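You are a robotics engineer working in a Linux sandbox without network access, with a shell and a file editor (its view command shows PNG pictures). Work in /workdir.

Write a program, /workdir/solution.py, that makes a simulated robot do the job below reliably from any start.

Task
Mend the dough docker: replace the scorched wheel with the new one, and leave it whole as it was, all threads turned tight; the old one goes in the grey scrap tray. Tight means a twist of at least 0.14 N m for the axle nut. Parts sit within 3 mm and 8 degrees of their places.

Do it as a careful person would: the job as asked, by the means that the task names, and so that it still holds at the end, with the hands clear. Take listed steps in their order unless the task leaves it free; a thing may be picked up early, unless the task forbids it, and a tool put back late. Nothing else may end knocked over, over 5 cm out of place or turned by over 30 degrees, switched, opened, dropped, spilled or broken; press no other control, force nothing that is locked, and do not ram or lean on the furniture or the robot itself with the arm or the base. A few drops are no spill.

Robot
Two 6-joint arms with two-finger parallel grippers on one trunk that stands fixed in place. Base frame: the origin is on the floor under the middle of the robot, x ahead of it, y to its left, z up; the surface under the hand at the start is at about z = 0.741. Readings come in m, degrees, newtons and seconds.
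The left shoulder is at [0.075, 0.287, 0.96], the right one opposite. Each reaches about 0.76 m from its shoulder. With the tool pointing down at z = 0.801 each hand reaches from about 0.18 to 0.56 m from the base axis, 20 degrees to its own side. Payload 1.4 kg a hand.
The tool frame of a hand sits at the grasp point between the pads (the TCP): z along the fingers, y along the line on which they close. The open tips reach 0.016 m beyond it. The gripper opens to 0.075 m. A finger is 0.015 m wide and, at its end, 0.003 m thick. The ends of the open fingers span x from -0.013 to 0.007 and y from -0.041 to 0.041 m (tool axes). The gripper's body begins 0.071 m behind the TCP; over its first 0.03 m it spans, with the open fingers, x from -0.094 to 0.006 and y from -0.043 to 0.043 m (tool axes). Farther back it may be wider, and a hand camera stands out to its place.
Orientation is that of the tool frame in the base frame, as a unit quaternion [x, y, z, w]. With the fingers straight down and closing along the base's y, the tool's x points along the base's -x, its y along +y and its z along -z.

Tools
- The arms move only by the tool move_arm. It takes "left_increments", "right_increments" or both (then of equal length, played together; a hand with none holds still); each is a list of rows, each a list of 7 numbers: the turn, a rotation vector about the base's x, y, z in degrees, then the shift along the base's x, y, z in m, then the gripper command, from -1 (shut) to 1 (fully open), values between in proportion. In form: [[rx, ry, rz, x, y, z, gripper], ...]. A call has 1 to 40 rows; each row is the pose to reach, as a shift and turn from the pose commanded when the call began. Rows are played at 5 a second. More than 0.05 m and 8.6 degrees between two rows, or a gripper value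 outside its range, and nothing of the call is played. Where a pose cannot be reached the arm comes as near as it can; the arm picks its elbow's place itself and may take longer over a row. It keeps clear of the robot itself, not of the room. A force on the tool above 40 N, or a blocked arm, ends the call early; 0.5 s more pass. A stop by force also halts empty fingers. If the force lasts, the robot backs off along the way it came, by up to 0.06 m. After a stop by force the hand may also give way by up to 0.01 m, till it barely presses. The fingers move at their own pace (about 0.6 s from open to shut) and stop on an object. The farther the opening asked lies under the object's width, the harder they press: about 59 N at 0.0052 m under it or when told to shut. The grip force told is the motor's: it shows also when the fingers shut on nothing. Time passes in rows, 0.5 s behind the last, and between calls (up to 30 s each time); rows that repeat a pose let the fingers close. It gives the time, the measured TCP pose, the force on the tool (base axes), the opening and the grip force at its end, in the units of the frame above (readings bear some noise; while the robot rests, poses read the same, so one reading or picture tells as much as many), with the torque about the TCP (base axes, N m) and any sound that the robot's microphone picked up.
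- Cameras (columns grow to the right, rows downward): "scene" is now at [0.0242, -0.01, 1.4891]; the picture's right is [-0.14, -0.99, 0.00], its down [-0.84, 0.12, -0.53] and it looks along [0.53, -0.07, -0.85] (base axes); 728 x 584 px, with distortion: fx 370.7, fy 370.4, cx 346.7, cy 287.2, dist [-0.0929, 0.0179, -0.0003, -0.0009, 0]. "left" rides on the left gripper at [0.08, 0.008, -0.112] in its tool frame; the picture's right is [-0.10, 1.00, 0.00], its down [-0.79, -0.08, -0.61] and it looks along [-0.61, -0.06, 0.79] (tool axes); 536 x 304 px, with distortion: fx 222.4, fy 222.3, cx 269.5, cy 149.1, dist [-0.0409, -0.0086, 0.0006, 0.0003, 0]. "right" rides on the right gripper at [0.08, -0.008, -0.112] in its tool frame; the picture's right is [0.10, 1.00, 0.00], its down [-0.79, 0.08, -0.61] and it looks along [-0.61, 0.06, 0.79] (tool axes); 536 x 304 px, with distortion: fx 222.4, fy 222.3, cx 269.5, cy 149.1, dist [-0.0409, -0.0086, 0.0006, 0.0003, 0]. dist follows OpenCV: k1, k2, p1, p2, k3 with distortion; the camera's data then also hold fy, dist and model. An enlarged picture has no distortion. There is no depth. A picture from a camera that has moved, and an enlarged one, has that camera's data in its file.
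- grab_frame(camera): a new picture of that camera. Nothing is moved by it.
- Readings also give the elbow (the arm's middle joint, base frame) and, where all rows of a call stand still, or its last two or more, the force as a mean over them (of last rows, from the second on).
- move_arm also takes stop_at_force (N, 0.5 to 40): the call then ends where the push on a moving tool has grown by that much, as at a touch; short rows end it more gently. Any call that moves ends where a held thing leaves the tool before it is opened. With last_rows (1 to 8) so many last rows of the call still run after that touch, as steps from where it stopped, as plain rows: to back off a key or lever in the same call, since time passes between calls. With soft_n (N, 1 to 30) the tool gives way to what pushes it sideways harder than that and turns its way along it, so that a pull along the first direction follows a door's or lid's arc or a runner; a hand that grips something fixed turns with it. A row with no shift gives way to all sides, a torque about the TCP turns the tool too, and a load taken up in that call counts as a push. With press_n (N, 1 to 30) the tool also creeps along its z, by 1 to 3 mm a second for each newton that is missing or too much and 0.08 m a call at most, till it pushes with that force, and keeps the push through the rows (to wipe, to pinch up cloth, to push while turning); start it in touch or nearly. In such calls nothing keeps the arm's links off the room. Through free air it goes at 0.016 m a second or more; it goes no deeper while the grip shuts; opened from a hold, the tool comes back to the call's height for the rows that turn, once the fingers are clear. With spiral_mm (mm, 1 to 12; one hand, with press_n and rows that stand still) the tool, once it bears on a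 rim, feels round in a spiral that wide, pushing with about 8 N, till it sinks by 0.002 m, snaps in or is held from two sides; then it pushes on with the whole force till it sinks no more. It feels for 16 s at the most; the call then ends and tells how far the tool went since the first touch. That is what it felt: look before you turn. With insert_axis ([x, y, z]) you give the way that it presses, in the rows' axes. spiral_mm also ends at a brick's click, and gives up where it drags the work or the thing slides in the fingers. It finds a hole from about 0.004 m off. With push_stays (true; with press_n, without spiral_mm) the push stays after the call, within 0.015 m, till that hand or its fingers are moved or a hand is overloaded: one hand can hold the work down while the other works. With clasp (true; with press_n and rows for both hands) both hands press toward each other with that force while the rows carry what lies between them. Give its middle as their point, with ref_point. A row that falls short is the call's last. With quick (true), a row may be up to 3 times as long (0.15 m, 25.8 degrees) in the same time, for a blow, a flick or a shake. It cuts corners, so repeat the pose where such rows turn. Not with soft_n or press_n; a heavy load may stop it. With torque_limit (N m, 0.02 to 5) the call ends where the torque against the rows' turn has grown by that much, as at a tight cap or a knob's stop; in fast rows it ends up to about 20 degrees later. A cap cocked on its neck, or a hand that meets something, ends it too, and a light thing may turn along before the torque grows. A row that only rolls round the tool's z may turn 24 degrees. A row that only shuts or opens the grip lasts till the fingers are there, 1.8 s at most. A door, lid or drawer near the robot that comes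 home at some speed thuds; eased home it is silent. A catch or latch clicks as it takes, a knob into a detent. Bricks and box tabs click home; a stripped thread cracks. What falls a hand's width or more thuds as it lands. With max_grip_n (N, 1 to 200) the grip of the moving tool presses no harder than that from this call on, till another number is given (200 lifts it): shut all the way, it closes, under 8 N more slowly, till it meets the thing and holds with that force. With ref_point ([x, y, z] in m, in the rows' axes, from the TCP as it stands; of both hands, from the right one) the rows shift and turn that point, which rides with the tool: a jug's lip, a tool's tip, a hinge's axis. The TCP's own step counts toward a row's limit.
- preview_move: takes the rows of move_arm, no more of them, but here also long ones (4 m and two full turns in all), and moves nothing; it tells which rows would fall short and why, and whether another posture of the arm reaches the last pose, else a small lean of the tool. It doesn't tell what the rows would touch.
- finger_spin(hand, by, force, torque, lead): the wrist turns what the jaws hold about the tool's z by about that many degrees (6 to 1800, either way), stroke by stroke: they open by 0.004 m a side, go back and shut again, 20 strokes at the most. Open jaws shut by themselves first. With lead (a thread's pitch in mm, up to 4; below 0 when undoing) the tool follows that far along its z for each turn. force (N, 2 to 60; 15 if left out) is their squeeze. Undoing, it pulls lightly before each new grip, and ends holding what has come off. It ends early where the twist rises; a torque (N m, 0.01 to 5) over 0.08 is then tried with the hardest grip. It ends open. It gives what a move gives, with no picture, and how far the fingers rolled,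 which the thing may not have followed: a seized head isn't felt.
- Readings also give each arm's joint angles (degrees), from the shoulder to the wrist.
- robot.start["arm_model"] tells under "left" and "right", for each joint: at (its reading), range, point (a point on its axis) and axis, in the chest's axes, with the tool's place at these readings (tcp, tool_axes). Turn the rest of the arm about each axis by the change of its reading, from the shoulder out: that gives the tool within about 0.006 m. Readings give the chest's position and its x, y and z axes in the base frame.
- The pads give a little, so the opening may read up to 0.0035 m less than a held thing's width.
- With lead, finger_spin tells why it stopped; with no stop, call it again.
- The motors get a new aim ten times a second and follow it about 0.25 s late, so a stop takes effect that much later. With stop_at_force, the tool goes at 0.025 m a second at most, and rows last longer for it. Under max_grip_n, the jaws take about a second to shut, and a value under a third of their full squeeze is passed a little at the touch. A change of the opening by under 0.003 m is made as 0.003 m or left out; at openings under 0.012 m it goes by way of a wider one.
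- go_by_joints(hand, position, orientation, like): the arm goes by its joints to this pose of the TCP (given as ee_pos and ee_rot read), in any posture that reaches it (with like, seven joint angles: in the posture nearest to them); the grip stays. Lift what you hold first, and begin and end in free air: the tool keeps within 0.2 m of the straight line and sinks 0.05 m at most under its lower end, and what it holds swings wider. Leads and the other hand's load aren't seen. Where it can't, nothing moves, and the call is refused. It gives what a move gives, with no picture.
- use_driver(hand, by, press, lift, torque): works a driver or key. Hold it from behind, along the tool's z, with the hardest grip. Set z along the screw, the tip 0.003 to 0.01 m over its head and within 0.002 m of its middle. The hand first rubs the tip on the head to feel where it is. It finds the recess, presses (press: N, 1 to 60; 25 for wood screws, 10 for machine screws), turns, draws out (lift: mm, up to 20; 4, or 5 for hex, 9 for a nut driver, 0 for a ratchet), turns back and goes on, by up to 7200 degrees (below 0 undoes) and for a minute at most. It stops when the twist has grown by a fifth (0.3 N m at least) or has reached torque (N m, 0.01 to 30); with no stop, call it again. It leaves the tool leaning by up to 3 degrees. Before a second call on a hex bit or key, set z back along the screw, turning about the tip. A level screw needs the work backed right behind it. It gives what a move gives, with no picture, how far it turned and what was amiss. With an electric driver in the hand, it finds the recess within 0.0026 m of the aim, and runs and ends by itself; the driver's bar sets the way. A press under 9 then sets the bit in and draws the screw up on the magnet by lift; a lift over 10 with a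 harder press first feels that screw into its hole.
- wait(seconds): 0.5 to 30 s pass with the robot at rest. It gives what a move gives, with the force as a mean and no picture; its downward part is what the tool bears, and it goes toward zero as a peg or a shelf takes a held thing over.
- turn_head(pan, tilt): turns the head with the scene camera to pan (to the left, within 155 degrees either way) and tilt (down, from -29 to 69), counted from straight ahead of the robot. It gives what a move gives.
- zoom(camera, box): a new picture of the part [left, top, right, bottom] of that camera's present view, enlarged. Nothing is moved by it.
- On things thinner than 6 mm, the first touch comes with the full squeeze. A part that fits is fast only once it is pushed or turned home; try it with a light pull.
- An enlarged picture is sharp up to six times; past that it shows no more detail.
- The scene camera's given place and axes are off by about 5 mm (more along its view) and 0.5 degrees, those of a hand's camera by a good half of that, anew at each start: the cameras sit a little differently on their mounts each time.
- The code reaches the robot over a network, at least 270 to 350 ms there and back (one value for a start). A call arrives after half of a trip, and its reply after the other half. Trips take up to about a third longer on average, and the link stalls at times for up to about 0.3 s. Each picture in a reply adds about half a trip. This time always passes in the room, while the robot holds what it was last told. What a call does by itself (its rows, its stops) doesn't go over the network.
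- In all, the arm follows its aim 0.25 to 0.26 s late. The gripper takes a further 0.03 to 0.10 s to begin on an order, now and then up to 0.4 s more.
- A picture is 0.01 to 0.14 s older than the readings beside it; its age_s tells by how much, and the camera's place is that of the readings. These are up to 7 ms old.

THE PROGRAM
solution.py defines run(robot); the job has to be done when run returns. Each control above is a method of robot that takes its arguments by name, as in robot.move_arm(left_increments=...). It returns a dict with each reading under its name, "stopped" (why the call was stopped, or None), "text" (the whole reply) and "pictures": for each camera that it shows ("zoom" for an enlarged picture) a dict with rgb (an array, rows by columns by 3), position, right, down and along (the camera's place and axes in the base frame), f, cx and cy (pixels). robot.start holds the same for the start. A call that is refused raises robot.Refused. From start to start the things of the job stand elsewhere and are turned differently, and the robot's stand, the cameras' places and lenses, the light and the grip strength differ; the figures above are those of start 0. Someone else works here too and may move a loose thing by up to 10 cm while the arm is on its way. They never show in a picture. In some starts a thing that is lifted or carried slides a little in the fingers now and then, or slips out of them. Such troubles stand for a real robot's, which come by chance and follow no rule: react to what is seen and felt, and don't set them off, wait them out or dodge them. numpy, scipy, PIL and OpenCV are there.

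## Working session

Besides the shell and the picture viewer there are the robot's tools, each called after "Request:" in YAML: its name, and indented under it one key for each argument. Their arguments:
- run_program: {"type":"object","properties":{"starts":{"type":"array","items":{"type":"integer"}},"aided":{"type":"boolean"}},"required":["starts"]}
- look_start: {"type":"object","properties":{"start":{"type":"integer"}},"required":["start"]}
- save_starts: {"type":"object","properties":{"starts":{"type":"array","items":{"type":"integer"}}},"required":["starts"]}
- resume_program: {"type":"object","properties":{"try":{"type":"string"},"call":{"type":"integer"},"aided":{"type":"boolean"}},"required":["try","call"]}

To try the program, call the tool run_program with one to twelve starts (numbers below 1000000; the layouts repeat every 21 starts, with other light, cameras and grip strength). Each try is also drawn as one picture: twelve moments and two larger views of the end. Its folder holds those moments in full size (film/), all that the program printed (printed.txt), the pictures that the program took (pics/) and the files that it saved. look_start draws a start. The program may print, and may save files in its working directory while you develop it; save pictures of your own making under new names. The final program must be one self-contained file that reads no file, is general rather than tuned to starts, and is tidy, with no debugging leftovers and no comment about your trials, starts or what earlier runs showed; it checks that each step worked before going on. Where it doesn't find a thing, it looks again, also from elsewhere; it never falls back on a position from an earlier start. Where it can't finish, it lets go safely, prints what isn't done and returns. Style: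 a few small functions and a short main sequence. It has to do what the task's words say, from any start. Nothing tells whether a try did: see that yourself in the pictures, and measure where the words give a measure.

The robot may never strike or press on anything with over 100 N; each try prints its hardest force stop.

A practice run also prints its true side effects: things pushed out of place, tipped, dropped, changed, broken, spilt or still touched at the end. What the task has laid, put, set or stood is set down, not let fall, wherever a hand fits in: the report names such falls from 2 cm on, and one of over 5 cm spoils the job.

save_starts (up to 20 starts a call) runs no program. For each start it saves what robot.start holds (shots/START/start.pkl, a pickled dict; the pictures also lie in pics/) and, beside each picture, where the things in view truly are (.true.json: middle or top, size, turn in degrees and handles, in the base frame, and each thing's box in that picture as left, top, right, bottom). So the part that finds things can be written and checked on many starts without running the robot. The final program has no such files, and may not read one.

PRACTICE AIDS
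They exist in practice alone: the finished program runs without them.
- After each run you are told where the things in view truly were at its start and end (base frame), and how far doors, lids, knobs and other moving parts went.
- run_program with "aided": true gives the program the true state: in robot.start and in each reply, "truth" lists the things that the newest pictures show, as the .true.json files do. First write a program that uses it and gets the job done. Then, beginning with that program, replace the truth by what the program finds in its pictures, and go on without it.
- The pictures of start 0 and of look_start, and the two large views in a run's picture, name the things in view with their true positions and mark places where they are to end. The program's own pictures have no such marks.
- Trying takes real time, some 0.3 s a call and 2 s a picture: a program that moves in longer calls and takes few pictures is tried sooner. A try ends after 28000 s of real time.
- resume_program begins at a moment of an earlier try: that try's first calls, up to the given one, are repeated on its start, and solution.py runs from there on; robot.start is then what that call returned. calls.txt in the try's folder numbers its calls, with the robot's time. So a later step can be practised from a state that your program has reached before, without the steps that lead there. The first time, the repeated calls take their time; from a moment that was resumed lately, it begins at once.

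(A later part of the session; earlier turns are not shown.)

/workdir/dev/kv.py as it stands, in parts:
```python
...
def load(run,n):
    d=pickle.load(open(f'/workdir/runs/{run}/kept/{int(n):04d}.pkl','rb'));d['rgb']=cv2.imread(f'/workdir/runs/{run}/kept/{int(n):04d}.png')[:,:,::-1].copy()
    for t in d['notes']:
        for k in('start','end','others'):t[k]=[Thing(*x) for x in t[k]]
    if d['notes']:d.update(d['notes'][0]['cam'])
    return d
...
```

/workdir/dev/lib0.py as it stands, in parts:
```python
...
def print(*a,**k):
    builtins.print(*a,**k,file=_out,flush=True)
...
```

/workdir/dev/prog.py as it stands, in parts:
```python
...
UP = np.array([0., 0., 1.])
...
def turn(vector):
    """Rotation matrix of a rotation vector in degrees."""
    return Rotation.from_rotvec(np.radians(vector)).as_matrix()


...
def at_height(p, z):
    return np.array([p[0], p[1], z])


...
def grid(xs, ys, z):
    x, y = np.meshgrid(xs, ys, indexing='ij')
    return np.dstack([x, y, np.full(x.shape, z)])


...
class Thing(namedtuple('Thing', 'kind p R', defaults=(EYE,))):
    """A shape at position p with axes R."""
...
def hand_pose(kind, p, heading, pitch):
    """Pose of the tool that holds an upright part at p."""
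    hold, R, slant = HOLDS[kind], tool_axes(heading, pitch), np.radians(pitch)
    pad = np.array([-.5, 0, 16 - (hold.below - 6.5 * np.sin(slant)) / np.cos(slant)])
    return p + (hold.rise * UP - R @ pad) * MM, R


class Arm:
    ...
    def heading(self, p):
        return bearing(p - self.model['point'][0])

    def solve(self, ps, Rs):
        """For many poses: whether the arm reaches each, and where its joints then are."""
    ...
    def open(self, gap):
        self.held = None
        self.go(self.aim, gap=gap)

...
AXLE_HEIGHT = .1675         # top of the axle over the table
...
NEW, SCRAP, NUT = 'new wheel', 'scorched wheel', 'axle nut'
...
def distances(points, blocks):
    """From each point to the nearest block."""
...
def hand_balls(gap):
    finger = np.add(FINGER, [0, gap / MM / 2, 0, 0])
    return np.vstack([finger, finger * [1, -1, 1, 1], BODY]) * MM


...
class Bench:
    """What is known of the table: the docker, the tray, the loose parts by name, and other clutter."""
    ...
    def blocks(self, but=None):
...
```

```bash
cd /workdir/runs; for s in 4 0; do grep -E "stroke t|RAMP|TRUE|SIDE|lift |sound|crack" 018_start$s/out.txt | cut -c1-230| sed 's/ M \[.*lag/ lag/'; done
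```

```text
      lift 0.63
   #26 l stroke t61/2 p [472.8  78.8 908.8] lag [-0.1 -0.7 -1.7] [0.3 0.0 0.3] h17 F [-3.5  3.4 -1.4] Mz -0.05 w 48.0  
   #28 l stroke t67/44 p [475.0  86.0 907.5] lag [ 1.4 -0.8 -1.4] [-0.3  0.0 -0.5] h-72 F [-2.6 -0.1  0.4] Mz 0.05 w 30.7  
   #30 l stroke t71/2 p [473.3  78.8 907.8] lag [-0.6 -0.7 -0.7] [0.3 0.0 0.2] h17 F [ 2.3 -1.2  1.0] Mz -0.05 w 47.9  
   #32 l stroke t77/44 p [475.1  86.1 906.3] lag [ 1.3 -0.9 -0.2] [-0.5  0.0 -0.5] h-72 F [-2.1  0.9 -1.0] Mz 0.12 w 30.7  
      TRUE axle nut 0.476 0.076 0.899 y-34 t0
   #34 l stroke t82/2 p [473.4  78.7 907.8] lag [-0.7 -0.6 -0.7] [0.3 0.1 0.2] h17 F [-3.9  5.0 -1.8] Mz -0.05 w 47.9  
   #36 l stroke t87/29 p [472.6  83.2 905.1] lag [0.0 0.0 0.0] [0.0 0.0 0.0] h-25 F [-0.9  0.3 -0.1] Mz -0.14 w 30.7 stopped in row 7 (left hand): the torque grew by the amount asked; the commanded pose is now the measured one ['s
      TRUE axle nut 0.475 0.077 0.899 y-76 t0
      lift 0.06
RAMP 0 Mz 0.24 lag [ 0.3  0.2 -2.0] axle nut 0.475 0.076 0.899 y-78 t0
RAMP 1 Mz 0.24 lag [ 0.2  0.3 -2.0] axle nut 0.475 0.076 0.899 y-81 t0
RAMP 2 Mz 0.26 lag [ 0.2  0.2 -2.2] axle nut 0.475 0.076 0.899 y-84 t1
RAMP 3 Mz 0.25 lag [ 0.2  0.2 -2.4] axle nut 0.475 0.076 0.899 y-86 t1
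RAMP 4 Mz 0.33 lag [ 0.3  0.1 -2.3] axle nut 0.475 0.076 0.899 y-90 t1
RAMP 5 Mz 0.4 lag [ 0.1  0.2 -3.1] 
RAMP 6 Mz 0.31 lag [ 0.1  0.2 -2.6] 
RAMP 7 Mz 0.33 lag [ 0.0  0.1 -2.6] axle nut 0.477 0.076 0.899 y-90 t0
RAMP 8 Mz 0.32 lag [ 0.3  0.2 -2.4] 
RAMP 9 Mz 0.28 lag [ 0.2  0.5 -2.8] 
RAMP 10 Mz 0.36 lag [ 0.1  0.3 -2.2] 
RAMP 11 Mz 0.46 lag [ 0.2  0.4 -3.0] 
RAMP 12 Mz 0.59 lag [ 0.5  0.2 -3.6] 
RAMP 13 Mz 0.43 lag [ 0.5 -0.0 -3.3] 
RAMP 14 Mz 0.49 lag [ 0.7  0.2 -3.3] 
RAMP 15 Mz 0.49 lag [ 0.5  0.0 -3.0] spiked wheel 0.478 0.077 0.881 y-90 t1
RAMP 16 Mz 0.41 lag [ 0.5  0.1 -2.9] 
RAMP 17 Mz 0.34 lag [ 0.3  0.1 -2.6] 
RAMP 18 Mz 0.35 lag [ 0.3  0.1 -2.3] 
RAMP 19 Mz 0.3 lag [ 0.4  0.3 -2.4] 
RAMP 20 Mz 0.33 lag [ 0.3  0.3 -2.1] 
RAMP 21 Mz 0.51 lag [ 0.3  0.2 -3.2] 
RAMP 22 Mz 0.52 lag [ 0.5 -0.3 -3.3] 
RAMP 23 Mz 0.44 lag [ 0.3 -0.4 -3.2] 
RAMP 24 Mz 0.48 lag [ 0.4 -0.3 -3.2] 
RAMP 25 Mz 0.43 lag [ 0.3 -0.5 -2.7] 
RAMP 26 Mz 0.38 lag [ 0.2 -0.3 -2.5] 
RAMP 27 Mz 0.39 lag [-0.0 -0.5 -2.3] 
      lift 0.12
RAMP 0 Mz 0.37 lag [ 0.0  0.4 -2.3] 
RAMP 1 Mz 0.56 lag [ 0.1  0.6 -3.2] 
RAMP 2 Mz 0.68 lag [ 0.5  0.7 -3.7] 
RAMP 3 Mz 0.53 lag [ 0.5  0.7 -3.6] 
RAMP 4 Mz 0.52 lag [ 0.4  0.7 -3.5] 
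RAMP 5 Mz 0.51 lag [ 0.3  0.8 -3.3] 
RAMP 6 Mz 0.45 lag [ 0.2  0.8 -3.4] 
RAMP 7 Mz 0.42 lag [ 0.1  0.6 -2.4] 
RAMP 8 Mz 0.37 lag [-0.1  0.6 -2.7] 
RAMP 9 Mz 0.26 lag [-0.1  0.6 -1.9] 
RAMP 10 Mz 0.51 lag [-0.0  0.6 -2.8] 
RAMP 11 Mz 0.51 lag [ 0.2  0.7 -3.7] 
RAMP 12 Mz 0.64 lag [ 0.6  0.4 -4.0] 
RAMP 13 Mz 0.56 lag [ 0.4  0.3 -3.7] 
RAMP 14 Mz 0.59 lag [ 0.3  0.1 -3.9] 
RAMP 15 Mz 0.5 lag [ 0.4  0.3 -3.1] 
RAMP 16 Mz 0.48 lag [ 0.4  0.3 -3.1] 
RAMP 17 Mz 0.42 lag [ 0.3  0.3 -2.7] 
RAMP 18 Mz 0.45 lag [ 0.2  0.2 -2.5] 
RAMP 19 Mz 0.26 lag [ 0.0  0.1 -1.5] 
RAMP 20 Mz 0.51 lag [ 0.2  0.2 -2.4] 
RAMP 21 Mz 0.49 lag [ 0.3  0.0 -3.3] 
RAMP 22 Mz 0.72 lag [ 0.6 -0.1 -3.9] 
RAMP 23 Mz 0.52 lag [ 0.2 -0.4 -3.5] 
RAMP 24 Mz 0.54 lag [ 0.2 -0.2 -3.4] 
RAMP 25 Mz 0.48 lag [-0.1 -0.3 -2.9] 
RAMP 26 Mz 0.5 lag [-0.0 -0.5 -2.6] 
RAMP 27 Mz 0.37 lag [-0.0 -0.3 -2.5] 
      lift 0.05
      lift 1.03
   #24 l stroke t59/1 p [488.5  10.0 929.2] lag [-0.0 -0.3 -1.5] [ 0.5 -0.1  0.1] h12 F [-3.7  2.7 -0.9] Mz 0.01 w 48.1  
   #26 l stroke t65/40 p [494.1  14.4 928.6] lag [-1.1  2.0 -1.9] [ 0.5  0.5 -0.2] h-79 F [-0.6  0.6  0.7] Mz 0.08 w 31.0  
   #28 l stroke t69/2 p [488.8  10.7 929.5] lag [-0.3 -1.0 -1.8] [0.4 0.0 0.1] h11 F [-2.7  4.1 -1.5] Mz -0.05 w 48.1  
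   #30 l stroke t76/43 p [494.4  16.6 928.8] lag [-1.4 -0.2 -2.1] [ 0.3  0.7 -0.5] h-79 F [ 2.2 -1.1  1.3] Mz 0.08 w 31.0  
      TRUE axle nut 0.497 0.028 0.904 y75 t0
   #32 l stroke t80/6 p [488.8   9.8 929.2] lag [-0.3 -0.1 -1.5] [ 0.5 -0.1  0.2] h11 F [-4.6  3.0 -1.0] Mz -0.04 w 48.1  
   #34 l stroke t88/52 p [495.0  16.4 927.7] lag [-2.0 -0.0 -1.0] [ 0.3  0.3 -0.4] h-78 F [-5.5  2.6  0.0] Mz 0.11 w 31.0  
      TRUE axle nut 0.496 0.028 0.904 y-15 t0
   #36 l stroke t92/4 p [488.5  10.1 929.3] lag [-0.0 -0.4 -1.6] [ 0.0  0.4 -0.1] h11 F [-4.1  3.6 -1.9] Mz -0.06 w 48.1  
   #38 l stroke t98/45 p [492.1  15.1 931.2] lag [0.0 0.0 0.0] [0.0 0.0 0.0] h-48 F [ 0.4 -0.7  1.8] Mz -0.07 w 31.0 stopped in row 9 (left hand): the torque grew by the amount asked; the commanded pose is now the measured one ['s
      TRUE axle nut 0.496 0.028 0.904 y-74 t0
      lift -0.08
RAMP 0 Mz 0.16 lag [ 0.1  0.7 -1.3] 
RAMP 1 Mz 0.14 lag [ 0.1  0.7 -1.5] axle nut 0.497 0.028 0.904 y-78 t0
RAMP 2 Mz 0.22 lag [ 0.2  1.0 -1.6] axle nut 0.497 0.028 0.904 y-81 t0
RAMP 3 Mz 0.19 lag [ 0.2  1.2 -1.7] axle nut 0.498 0.028 0.904 y-83 t0
RAMP 4 Mz 0.21 lag [ 0.4  1.4 -1.8] axle nut 0.498 0.028 0.904 y-86 t0
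RAMP 5 Mz 0.21 lag [ 0.4  1.3 -1.7] 
RAMP 6 Mz 0.14 lag [ 0.5  1.2 -1.6] 
RAMP 7 Mz 0.2 lag [ 0.5  1.4 -1.9] 
RAMP 8 Mz 0.29 lag [ 0.7  1.4 -2.2] axle nut 0.498 0.028 0.904 y-89 t0
RAMP 9 Mz 0.21 lag [ 0.8  1.5 -2.2] axle nut 0.498 0.028 0.904 y-92 t0
RAMP 10 Mz 0.44 lag [ 0.9  1.5 -3.1] 
RAMP 11 Mz 0.67 lag [ 1.0  1.5 -3.6] 
RAMP 12 Mz 0.5 lag [ 1.2  1.7 -3.2] 
RAMP 13 Mz 0.48 lag [ 1.4  1.5 -2.7] 
RAMP 14 Mz 0.48 lag [ 1.2  1.7 -2.8] 
RAMP 15 Mz 0.37 lag [ 1.4  1.5 -2.3] 
RAMP 16 Mz 0.27 lag [ 1.0  1.5 -2.0] 
RAMP 17 Mz 0.21 lag [ 1.0  1.3 -1.6] 
RAMP 18 Mz 0.17 lag [ 1.0  1.1 -1.6] axle nut 0.496 0.028 0.904 y-92 t0
RAMP 19 Mz 0.34 lag [ 1.1  0.9 -2.3] 
RAMP 20 Mz 0.49 lag [ 1.1  1.0 -2.9] 
RAMP 21 Mz 0.42 lag [ 0.8  0.9 -3.0] axle nut 0.498 0.028 0.904 y-93 t0
RAMP 22 Mz 0.49 lag [ 0.9  0.9 -2.9] 
RAMP 23 Mz 0.57 lag [ 0.9  0.8 -2.8] 
RAMP 24 Mz 0.38 lag [ 0.8  1.1 -2.5] 
RAMP 25 Mz 0.38 lag [ 0.9  1.0 -2.3] 
RAMP 26 Mz 0.32 lag [ 0.8  0.8 -1.8] 
RAMP 27 Mz 0.2 lag [ 0.7  1.0 -0.8] axle nut 0.495 0.029 0.904 y-92 t0
      TRUE axle nut 0.497 0.029 0.904 y-92 t0
      lift -0.05
RAMP 0 Mz 0.51 lag [ 0.4  0.7 -2.0] 
RAMP 1 Mz 0.6 lag [ 0.6  0.9 -3.1] 
RAMP 2 Mz 0.44 lag [ 0.5  0.8 -2.8] 
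RAMP 3 Mz 0.47 lag [ 0.4  0.8 -2.8] 
RAMP 4 Mz 0.46 lag [ 0.6  0.9 -2.7] 
RAMP 5 Mz 0.43 lag [ 0.5  1.1 -2.4] 
RAMP 6 Mz 0.31 lag [ 0.6  0.8 -2.0] 
RAMP 7 Mz 0.23 lag [ 0.8  1.3 -1.8] 
RAMP 8 Mz 0.33 lag [ 0.8  1.3 -2.1] 
RAMP 9 Mz 0.3 lag [ 1.1  1.3 -2.3] 
RAMP 10 Mz 0.48 lag [ 0.9  1.1 -3.0] 
RAMP 11 Mz 0.58 lag [ 0.9  0.8 -2.8] 
RAMP 12 Mz 0.53 lag [ 0.7  1.0 -3.0] 
RAMP 13 Mz 0.48 lag [ 0.9  0.8 -3.1] 
RAMP 14 Mz 0.46 lag [ 0.9  0.9 -2.9] 
RAMP 15 Mz 0.35 lag [ 0.9  0.9 -2.3] 
RAMP 16 Mz 0.32 lag [ 1.0  1.0 -1.9] 
RAMP 17 Mz 0.2 lag [ 0.8  0.7 -1.5] 
RAMP 18 Mz 0.25 lag [ 1.1  0.7 -1.2] 
RAMP 19 Mz 0.3 lag [ 1.0  0.9 -2.1] 
RAMP 20 Mz 0.45 lag [ 0.9  0.6 -3.0] 
RAMP 21 Mz 0.51 lag [ 0.8  0.5 -2.7] 
RAMP 22 Mz 0.39 lag [ 0.7  0.2 -2.3] 
RAMP 23 Mz 0.49 lag [ 0.7  0.3 -2.7] 
RAMP 24 Mz 0.4 lag [ 0.6  0.2 -2.3] 
RAMP 25 Mz 0.45 lag [ 0.8  0.4 -2.3] 
RAMP 26 Mz 0.36 lag [ 0.5  0.2 -1.6] 
RAMP 27 Mz 0.36 lag [ 0.4  0.3 -1.6] 
      lift -0.07
```

```bash
cd /workdir/dev && cat > tb.py <<'E'
import sys,time,pickle,json
from prog import *
np.set_printoptions(precision=0,suppress=True,linewidth=200)
class Fake:
    def __init__(s,n): s.start=pickle.load(open(f'/workdir/shots/{n}/start.pkl','rb'))
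    def preview_move(s,**k): return dict(text='ok')
def true_bench(n):
    T={t['name']:t for c in('scene','left','right') for t in json.load(open(f'/workdir/shots/{n}/pics/000_{c}.true.json'))['things']}
    B=Bench(Fake(n));t=T['grey scrap tray'];B.table=t['top'][2]-.004
    B.tray=Thing('tray',at_height(t['top'],B.table),turn(UP*t['yaw']));B.axle=Thing('axle',at_height(T['axle nut']['centre'],B.table+AXLE_HEIGHT))
    B.frame=T.get('docker frame',T.get('scorched wheel'))['yaw'];B.loose[NEW]=Thing('wheel',np.array(T['new wheel']['centre']));B.nut=None;B.count=6
    return B
E
cat > t13.py <<'E'
from tb import *
def brute(B,spots,but,gap,lifts,tilts=(0,)):
    arm=B.arms[0]
    for lift in lifts:
      for tilt in tilts:
        C=[(s,sw,pi) for s in spots for sw in range(-90,91,5) for pi in range(15,61,3)]
        ps,Rs=map(np.array,zip(*(hand_pose('wheel',s+lift*UP,arm.heading(s)+sw,pi) for s,sw,pi in C)))
        Rs=Rs@turn(UP*tilt)
        ok,joints=arm.solve(ps,Rs);balls=hand_balls(gap)
        hand=ps[:,None]+balls[:,:3]@Rs.swapaxes(1,2)
        fore=joints[:,3,None]+np.linspace(0,1,8)[:,None]*(joints[:,2]-joints[:,3])[:,None]
        bl=B.blocks(but);D=np.c_[distances(hand,bl)-balls[:,3],distances(fore,bl)-.04,hand[:,-4,2]-B.table-.026];k=np.where(ok,D.min(1),-1)
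        for i in np.argsort(-k)[:2]:
            j=D[i].argmin();print('lift',lift,'roll',tilt,C[i][0]*1e3,C[i][1:],'room %.0f'%(k[i]*1e3),balls[j]*1e3 if j<len(balls) else j-len(balls))
B=true_bench(17);m=B.arms[0].model;print(m['point']*1e3,m['tool'][0]*1e3,m['range'])
off=grid(np.arange(-.036,.037,.012),np.arange(-.016,.017,.016),.01).reshape(-1,3)
brute(B,B.tray.p+off@B.tray.R.T,'tray',.06,(0,.015,.04),(0,-30,30))
for n in(5,7,10):
    B=true_bench(n);print(n);brute(B,[B.loose[NEW].p],NEW,.068,(0,))
E
python3 t13.py
```

```text
[[  60.  300.  919.]
 [  80.  303.  960.]
 [  98.  306. 1223.]
 [ 343.  344. 1272.]
 [ 382.  351. 1198.]
 [ 343.  344. 1163.]] [ 299.  344. 1032.] [[-148.  173.]
 [ -88.  118.]
 [   2.  175.]
 [ -88.   88.]
 [   2.  178.]
 [-118.  118.]]
lift 0 roll 0 [704.  98. 753.] (-35, 51) room -1 [  2.  33. -20.   4.]
lift 0 roll 0 [702. 110. 753.] (-35, 51) room -2 [ 2. 33. -3.  4.]
lift 0 roll -30 [708.  74. 753.] (35, 54) room 1 [  2.  33. -40.   4.]
lift 0 roll -30 [710.  62. 753.] (35, 54) room 0 [  2.  33. -40.   4.]
lift 0 roll 30 [724.  77. 753.] (-15, 48) room 3 [  2. -33. -40.   4.]
lift 0 roll 30 [718. 112. 753.] (-15, 45) room 3 [-4. 33. 12.  4.]
lift 0.015 roll 0 [704.  98. 753.] (-30, 48) room 8 [ 30.   0. -50.  10.]
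lift 0.015 roll 0 [704.  98. 753.] (-40, 54) room 7 [ 30.   0. -50.  10.]
lift 0.015 roll -30 [712.  50. 753.] (25, 51) room 8 [  2.  33. -20.   4.]
lift 0.015 roll -30 [712.  50. 753.] (25, 54) room 7 [  2.  33. -20.   4.]
lift 0.015 roll 30 [724.  77. 753.] (-5, 51) room 11 [ 2. 33. 12.  4.]
lift 0.015 roll 30 [726.  65. 753.] (-5, 51) room 11 [ 2. 33. 12.  4.]
lift 0.04 roll 0 [706.  86. 753.] (-35, 54) room 23 [  84.    0. -115.   26.]
lift 0.04 roll 0 [704.  98. 753.] (-40, 54) room 23 [  2. -33.  12.   4.]
lift 0.04 roll -30 [729.  41. 753.] (30, 57) room 24 [ 30.   0. -50.  10.]
lift 0.04 roll -30 [728.  53. 753.] (30, 57) room 24 [ 30.   0. -50.  10.]
lift 0.04 roll 30 [720. 100. 753.] (-15, 45) room 29 [ 2. 33. 12.  4.]
lift 0.04 roll 30 [718. 112. 753.] (-20, 45) room 29 [ 2. 33. 12.  4.]
5
lift 0 roll 0 [621. 134. 745.] (-20, 24) room 7 [ -6. -33. -82.  12.]
lift 0 roll 0 [621. 134. 745.] (-25, 24) room 4 [ -6. -48. -66.  12.]
7
lift 0 roll 0 [557.  90. 745.] (-80, 42) room 13 [ -4. -37.  12.   4.]
lift 0 roll 0 [557.  90. 745.] (-80, 39) room 13 [ -4. -37.  12.   4.]
10
lift 0 roll 0 [586. 137. 743.] (-20, 15) room 38 [ -6. -48. -66.  12.]
lift 0 roll 0 [586. 137. 743.] (-75, 33) room 37 [-58. -48. -66.  12.]
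```

```bash
cd /workdir/dev && cat > t14.py <<'E'
from tb import *
def table(B,s,but,gap,z=None):
    arm=B.arms[0];sws=range(-90,91,10);print('   ',' '.join('%3d'%w for w in sws))
    for pi in range(10,61,5):
        ps,Rs=map(np.array,zip(*(hand_pose('wheel',s,arm.heading(s)+sw,pi) for sw in sws)))
        ok,joints=arm.solve(ps,Rs);balls=hand_balls(gap);hi,_=arm.solve(np.c_[ps[:,:2],[B.cruise]*len(ps)],Rs)
        hand=ps[:,None]+balls[:,:3]@Rs.swapaxes(1,2)
        fore=joints[:,3,None]+np.linspace(0,1,8)[:,None]*(joints[:,2]-joints[:,3])[:,None]
        bl=B.blocks(but);D=np.c_[distances(hand,bl)-balls[:,3],distances(fore,bl)-.04].min(1)
        print('%3d'%pi,''.join('%3d%s'%(d*1e3,' ' if h else '*') if o else '  . ' for d,o,h in zip(D,ok,hi)))
B=true_bench(5);table(B,B.loose[NEW].p,NEW,.068)
B=true_bench(7);table(B,B.loose[NEW].p,NEW,.068)
B=true_bench(17);table(B,np.array([.704,.098,.768]),'tray',.06)
E
python3 t14.py
```

```text
    -90 -80 -70 -60 -50 -40 -30 -20 -10   0  10  20  30  40  50  60  70  80  90
 10   .   .   .   .   .   .   .   .   .   .   .   .   .   .   .   .   .   .   . 
 15   .   .   .   .   .   .   .   .   .   .   .   .   .   .   .   .   .   .   . 
 20   .   .   .   .   .   .   .   .   .   .   .   .   .   .   .   .   .   .   . 
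 25   .   .   .   .   .  -7* -1*  5* -6*-10*-10*-10* -6*-12*  .   .   .   .   . 
 30   .   .   .   . -11*-12* -7* -1* -4*-10*-10*-10* -4* -6*-20*  .   .   .   . 
 35   .   .   .  -4*-12*-12*-12  -6  -5 -10 -10 -10  -5  -6*-16*-26*  .   .   . 
 40   .   .   .  -4*-12*-12 -12 -12 -10 -18 -24 -18 -10 -12 -12*-26*  .   .   . 
 45   .   .   .  -5*-11 -12 -12 -12 -12 -23 -32 -22 -12 -12 -12 -26*  .   .   . 
 50   .   .   .  -4*-11 -12 -12 -12 -12 -18 -25 -18 -12 -13 -16 -26*  .   .   . 
 55   .   .   .  -1*-12 -12 -12 -12 -12 -22 -32 -22 -12 -16 -26 -26*  .   .   . 
 60   .   .   .   0 -10 -12 -12 -12 -12 -21 -31 -20 -12 -16 -26 -26   .   .   . 
    -90 -80 -70 -60 -50 -40 -30 -20 -10   0  10  20  30  40  50  60  70  80  90
 10   .   .   .   .   .   .   .   .   .   .   .   .   .   .   .   .   .   .   . 
 15   .  -2*  4*  3* 10* 10* 10*  0*-15*-26*-10*  2* -9*-14*-18*-22*-22*-22*  . 
 20   .   1*  7* 10* 10* 10*  8* -7*-18*-23*-13* -3* -3*-10*-11*-18*-26*-26*  . 
 25   .   6* 10* 10* 10*  9*  8 -10 -21 -21 -20  -4   0 -10*-10*-18*-26*-26*  . 
 30   .  12* 10* 10*  9   9   9  -6 -21 -26 -17   0   0 -10 -10 -16*-26*-26*  . 
 35   .  12* 11*  9*  7   8   9  -2 -16 -21 -12   2   0 -10 -10 -12*-23*-26*  . 
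 40   .  13* 11*  7   3   4   4  -2 -12 -16 -10   1   1  -7 -10 -10 -19*-26*  . 
 45   .  13* 11*  6   0   0  -1  -2 -16 -21 -12  -5  -1  -3  -7 -10 -15*-23*  . 
 50   .  13* 11*  6  -2  -5  -7 -10 -18 -25 -13 -11  -8 -11 -10 -12 -16*-22*  . 
 55   .   .  11*  6  -3  -9 -11 -12 -26 -32 -15 -12 -14 -18 -18 -18 -26*  .   . 
 60   .   .  12   6  -4 -12 -12 -12 -26 -25 -12 -12 -19 -26 -26 -26 -26   .   . 
    -90 -80 -70 -60 -50 -40 -30 -20 -10   0  10  20  30  40  50  60  70  80  90
 10   .   .   .   .   .   .   .   .   .   .   .   .   .   .   .   .   .   .   . 
 15   .   .   .   .   .   .   .   .   .   .   .   .   .   .   .   .   .   .   . 
 20   .   .   .   .   .   .   .   .   .   .   .   .   .   .   .   .   .   .   . 
 25   .   .   .   .   .   .   .   .   .   .   .   .   .   .   .   .   .   .   . 
 30   .   .   .   .   .   .   .   .   .   .   .   .   .   .   .   .   .   .   . 
 35   .   .   .   .   .   .   .   .   .   .   .   .   .   .   .   .   .   .   . 
 40   .   .   .   .   .   .   .   .   .   .   .   .   .   .   .   .   .   .   . 
 45   .   .   .   .   .   .   .   2*-22*-26*-26*-26*  .   .   .   .   .   .   . 
 50   .   .   .   .   .   .   6*  2*-24*-26*-26*-26*-17*  .   .   .   .   .   . 
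 55   .   .   .   .   .   7* -4*-10 -24 -26 -25 -26 -16*-18*  .   .   .   .   . 
 60   .   .   .   .   .   5*-11 -24 -24 -26 -24 -26 -24 -24*  .   .   .   .   . 
```

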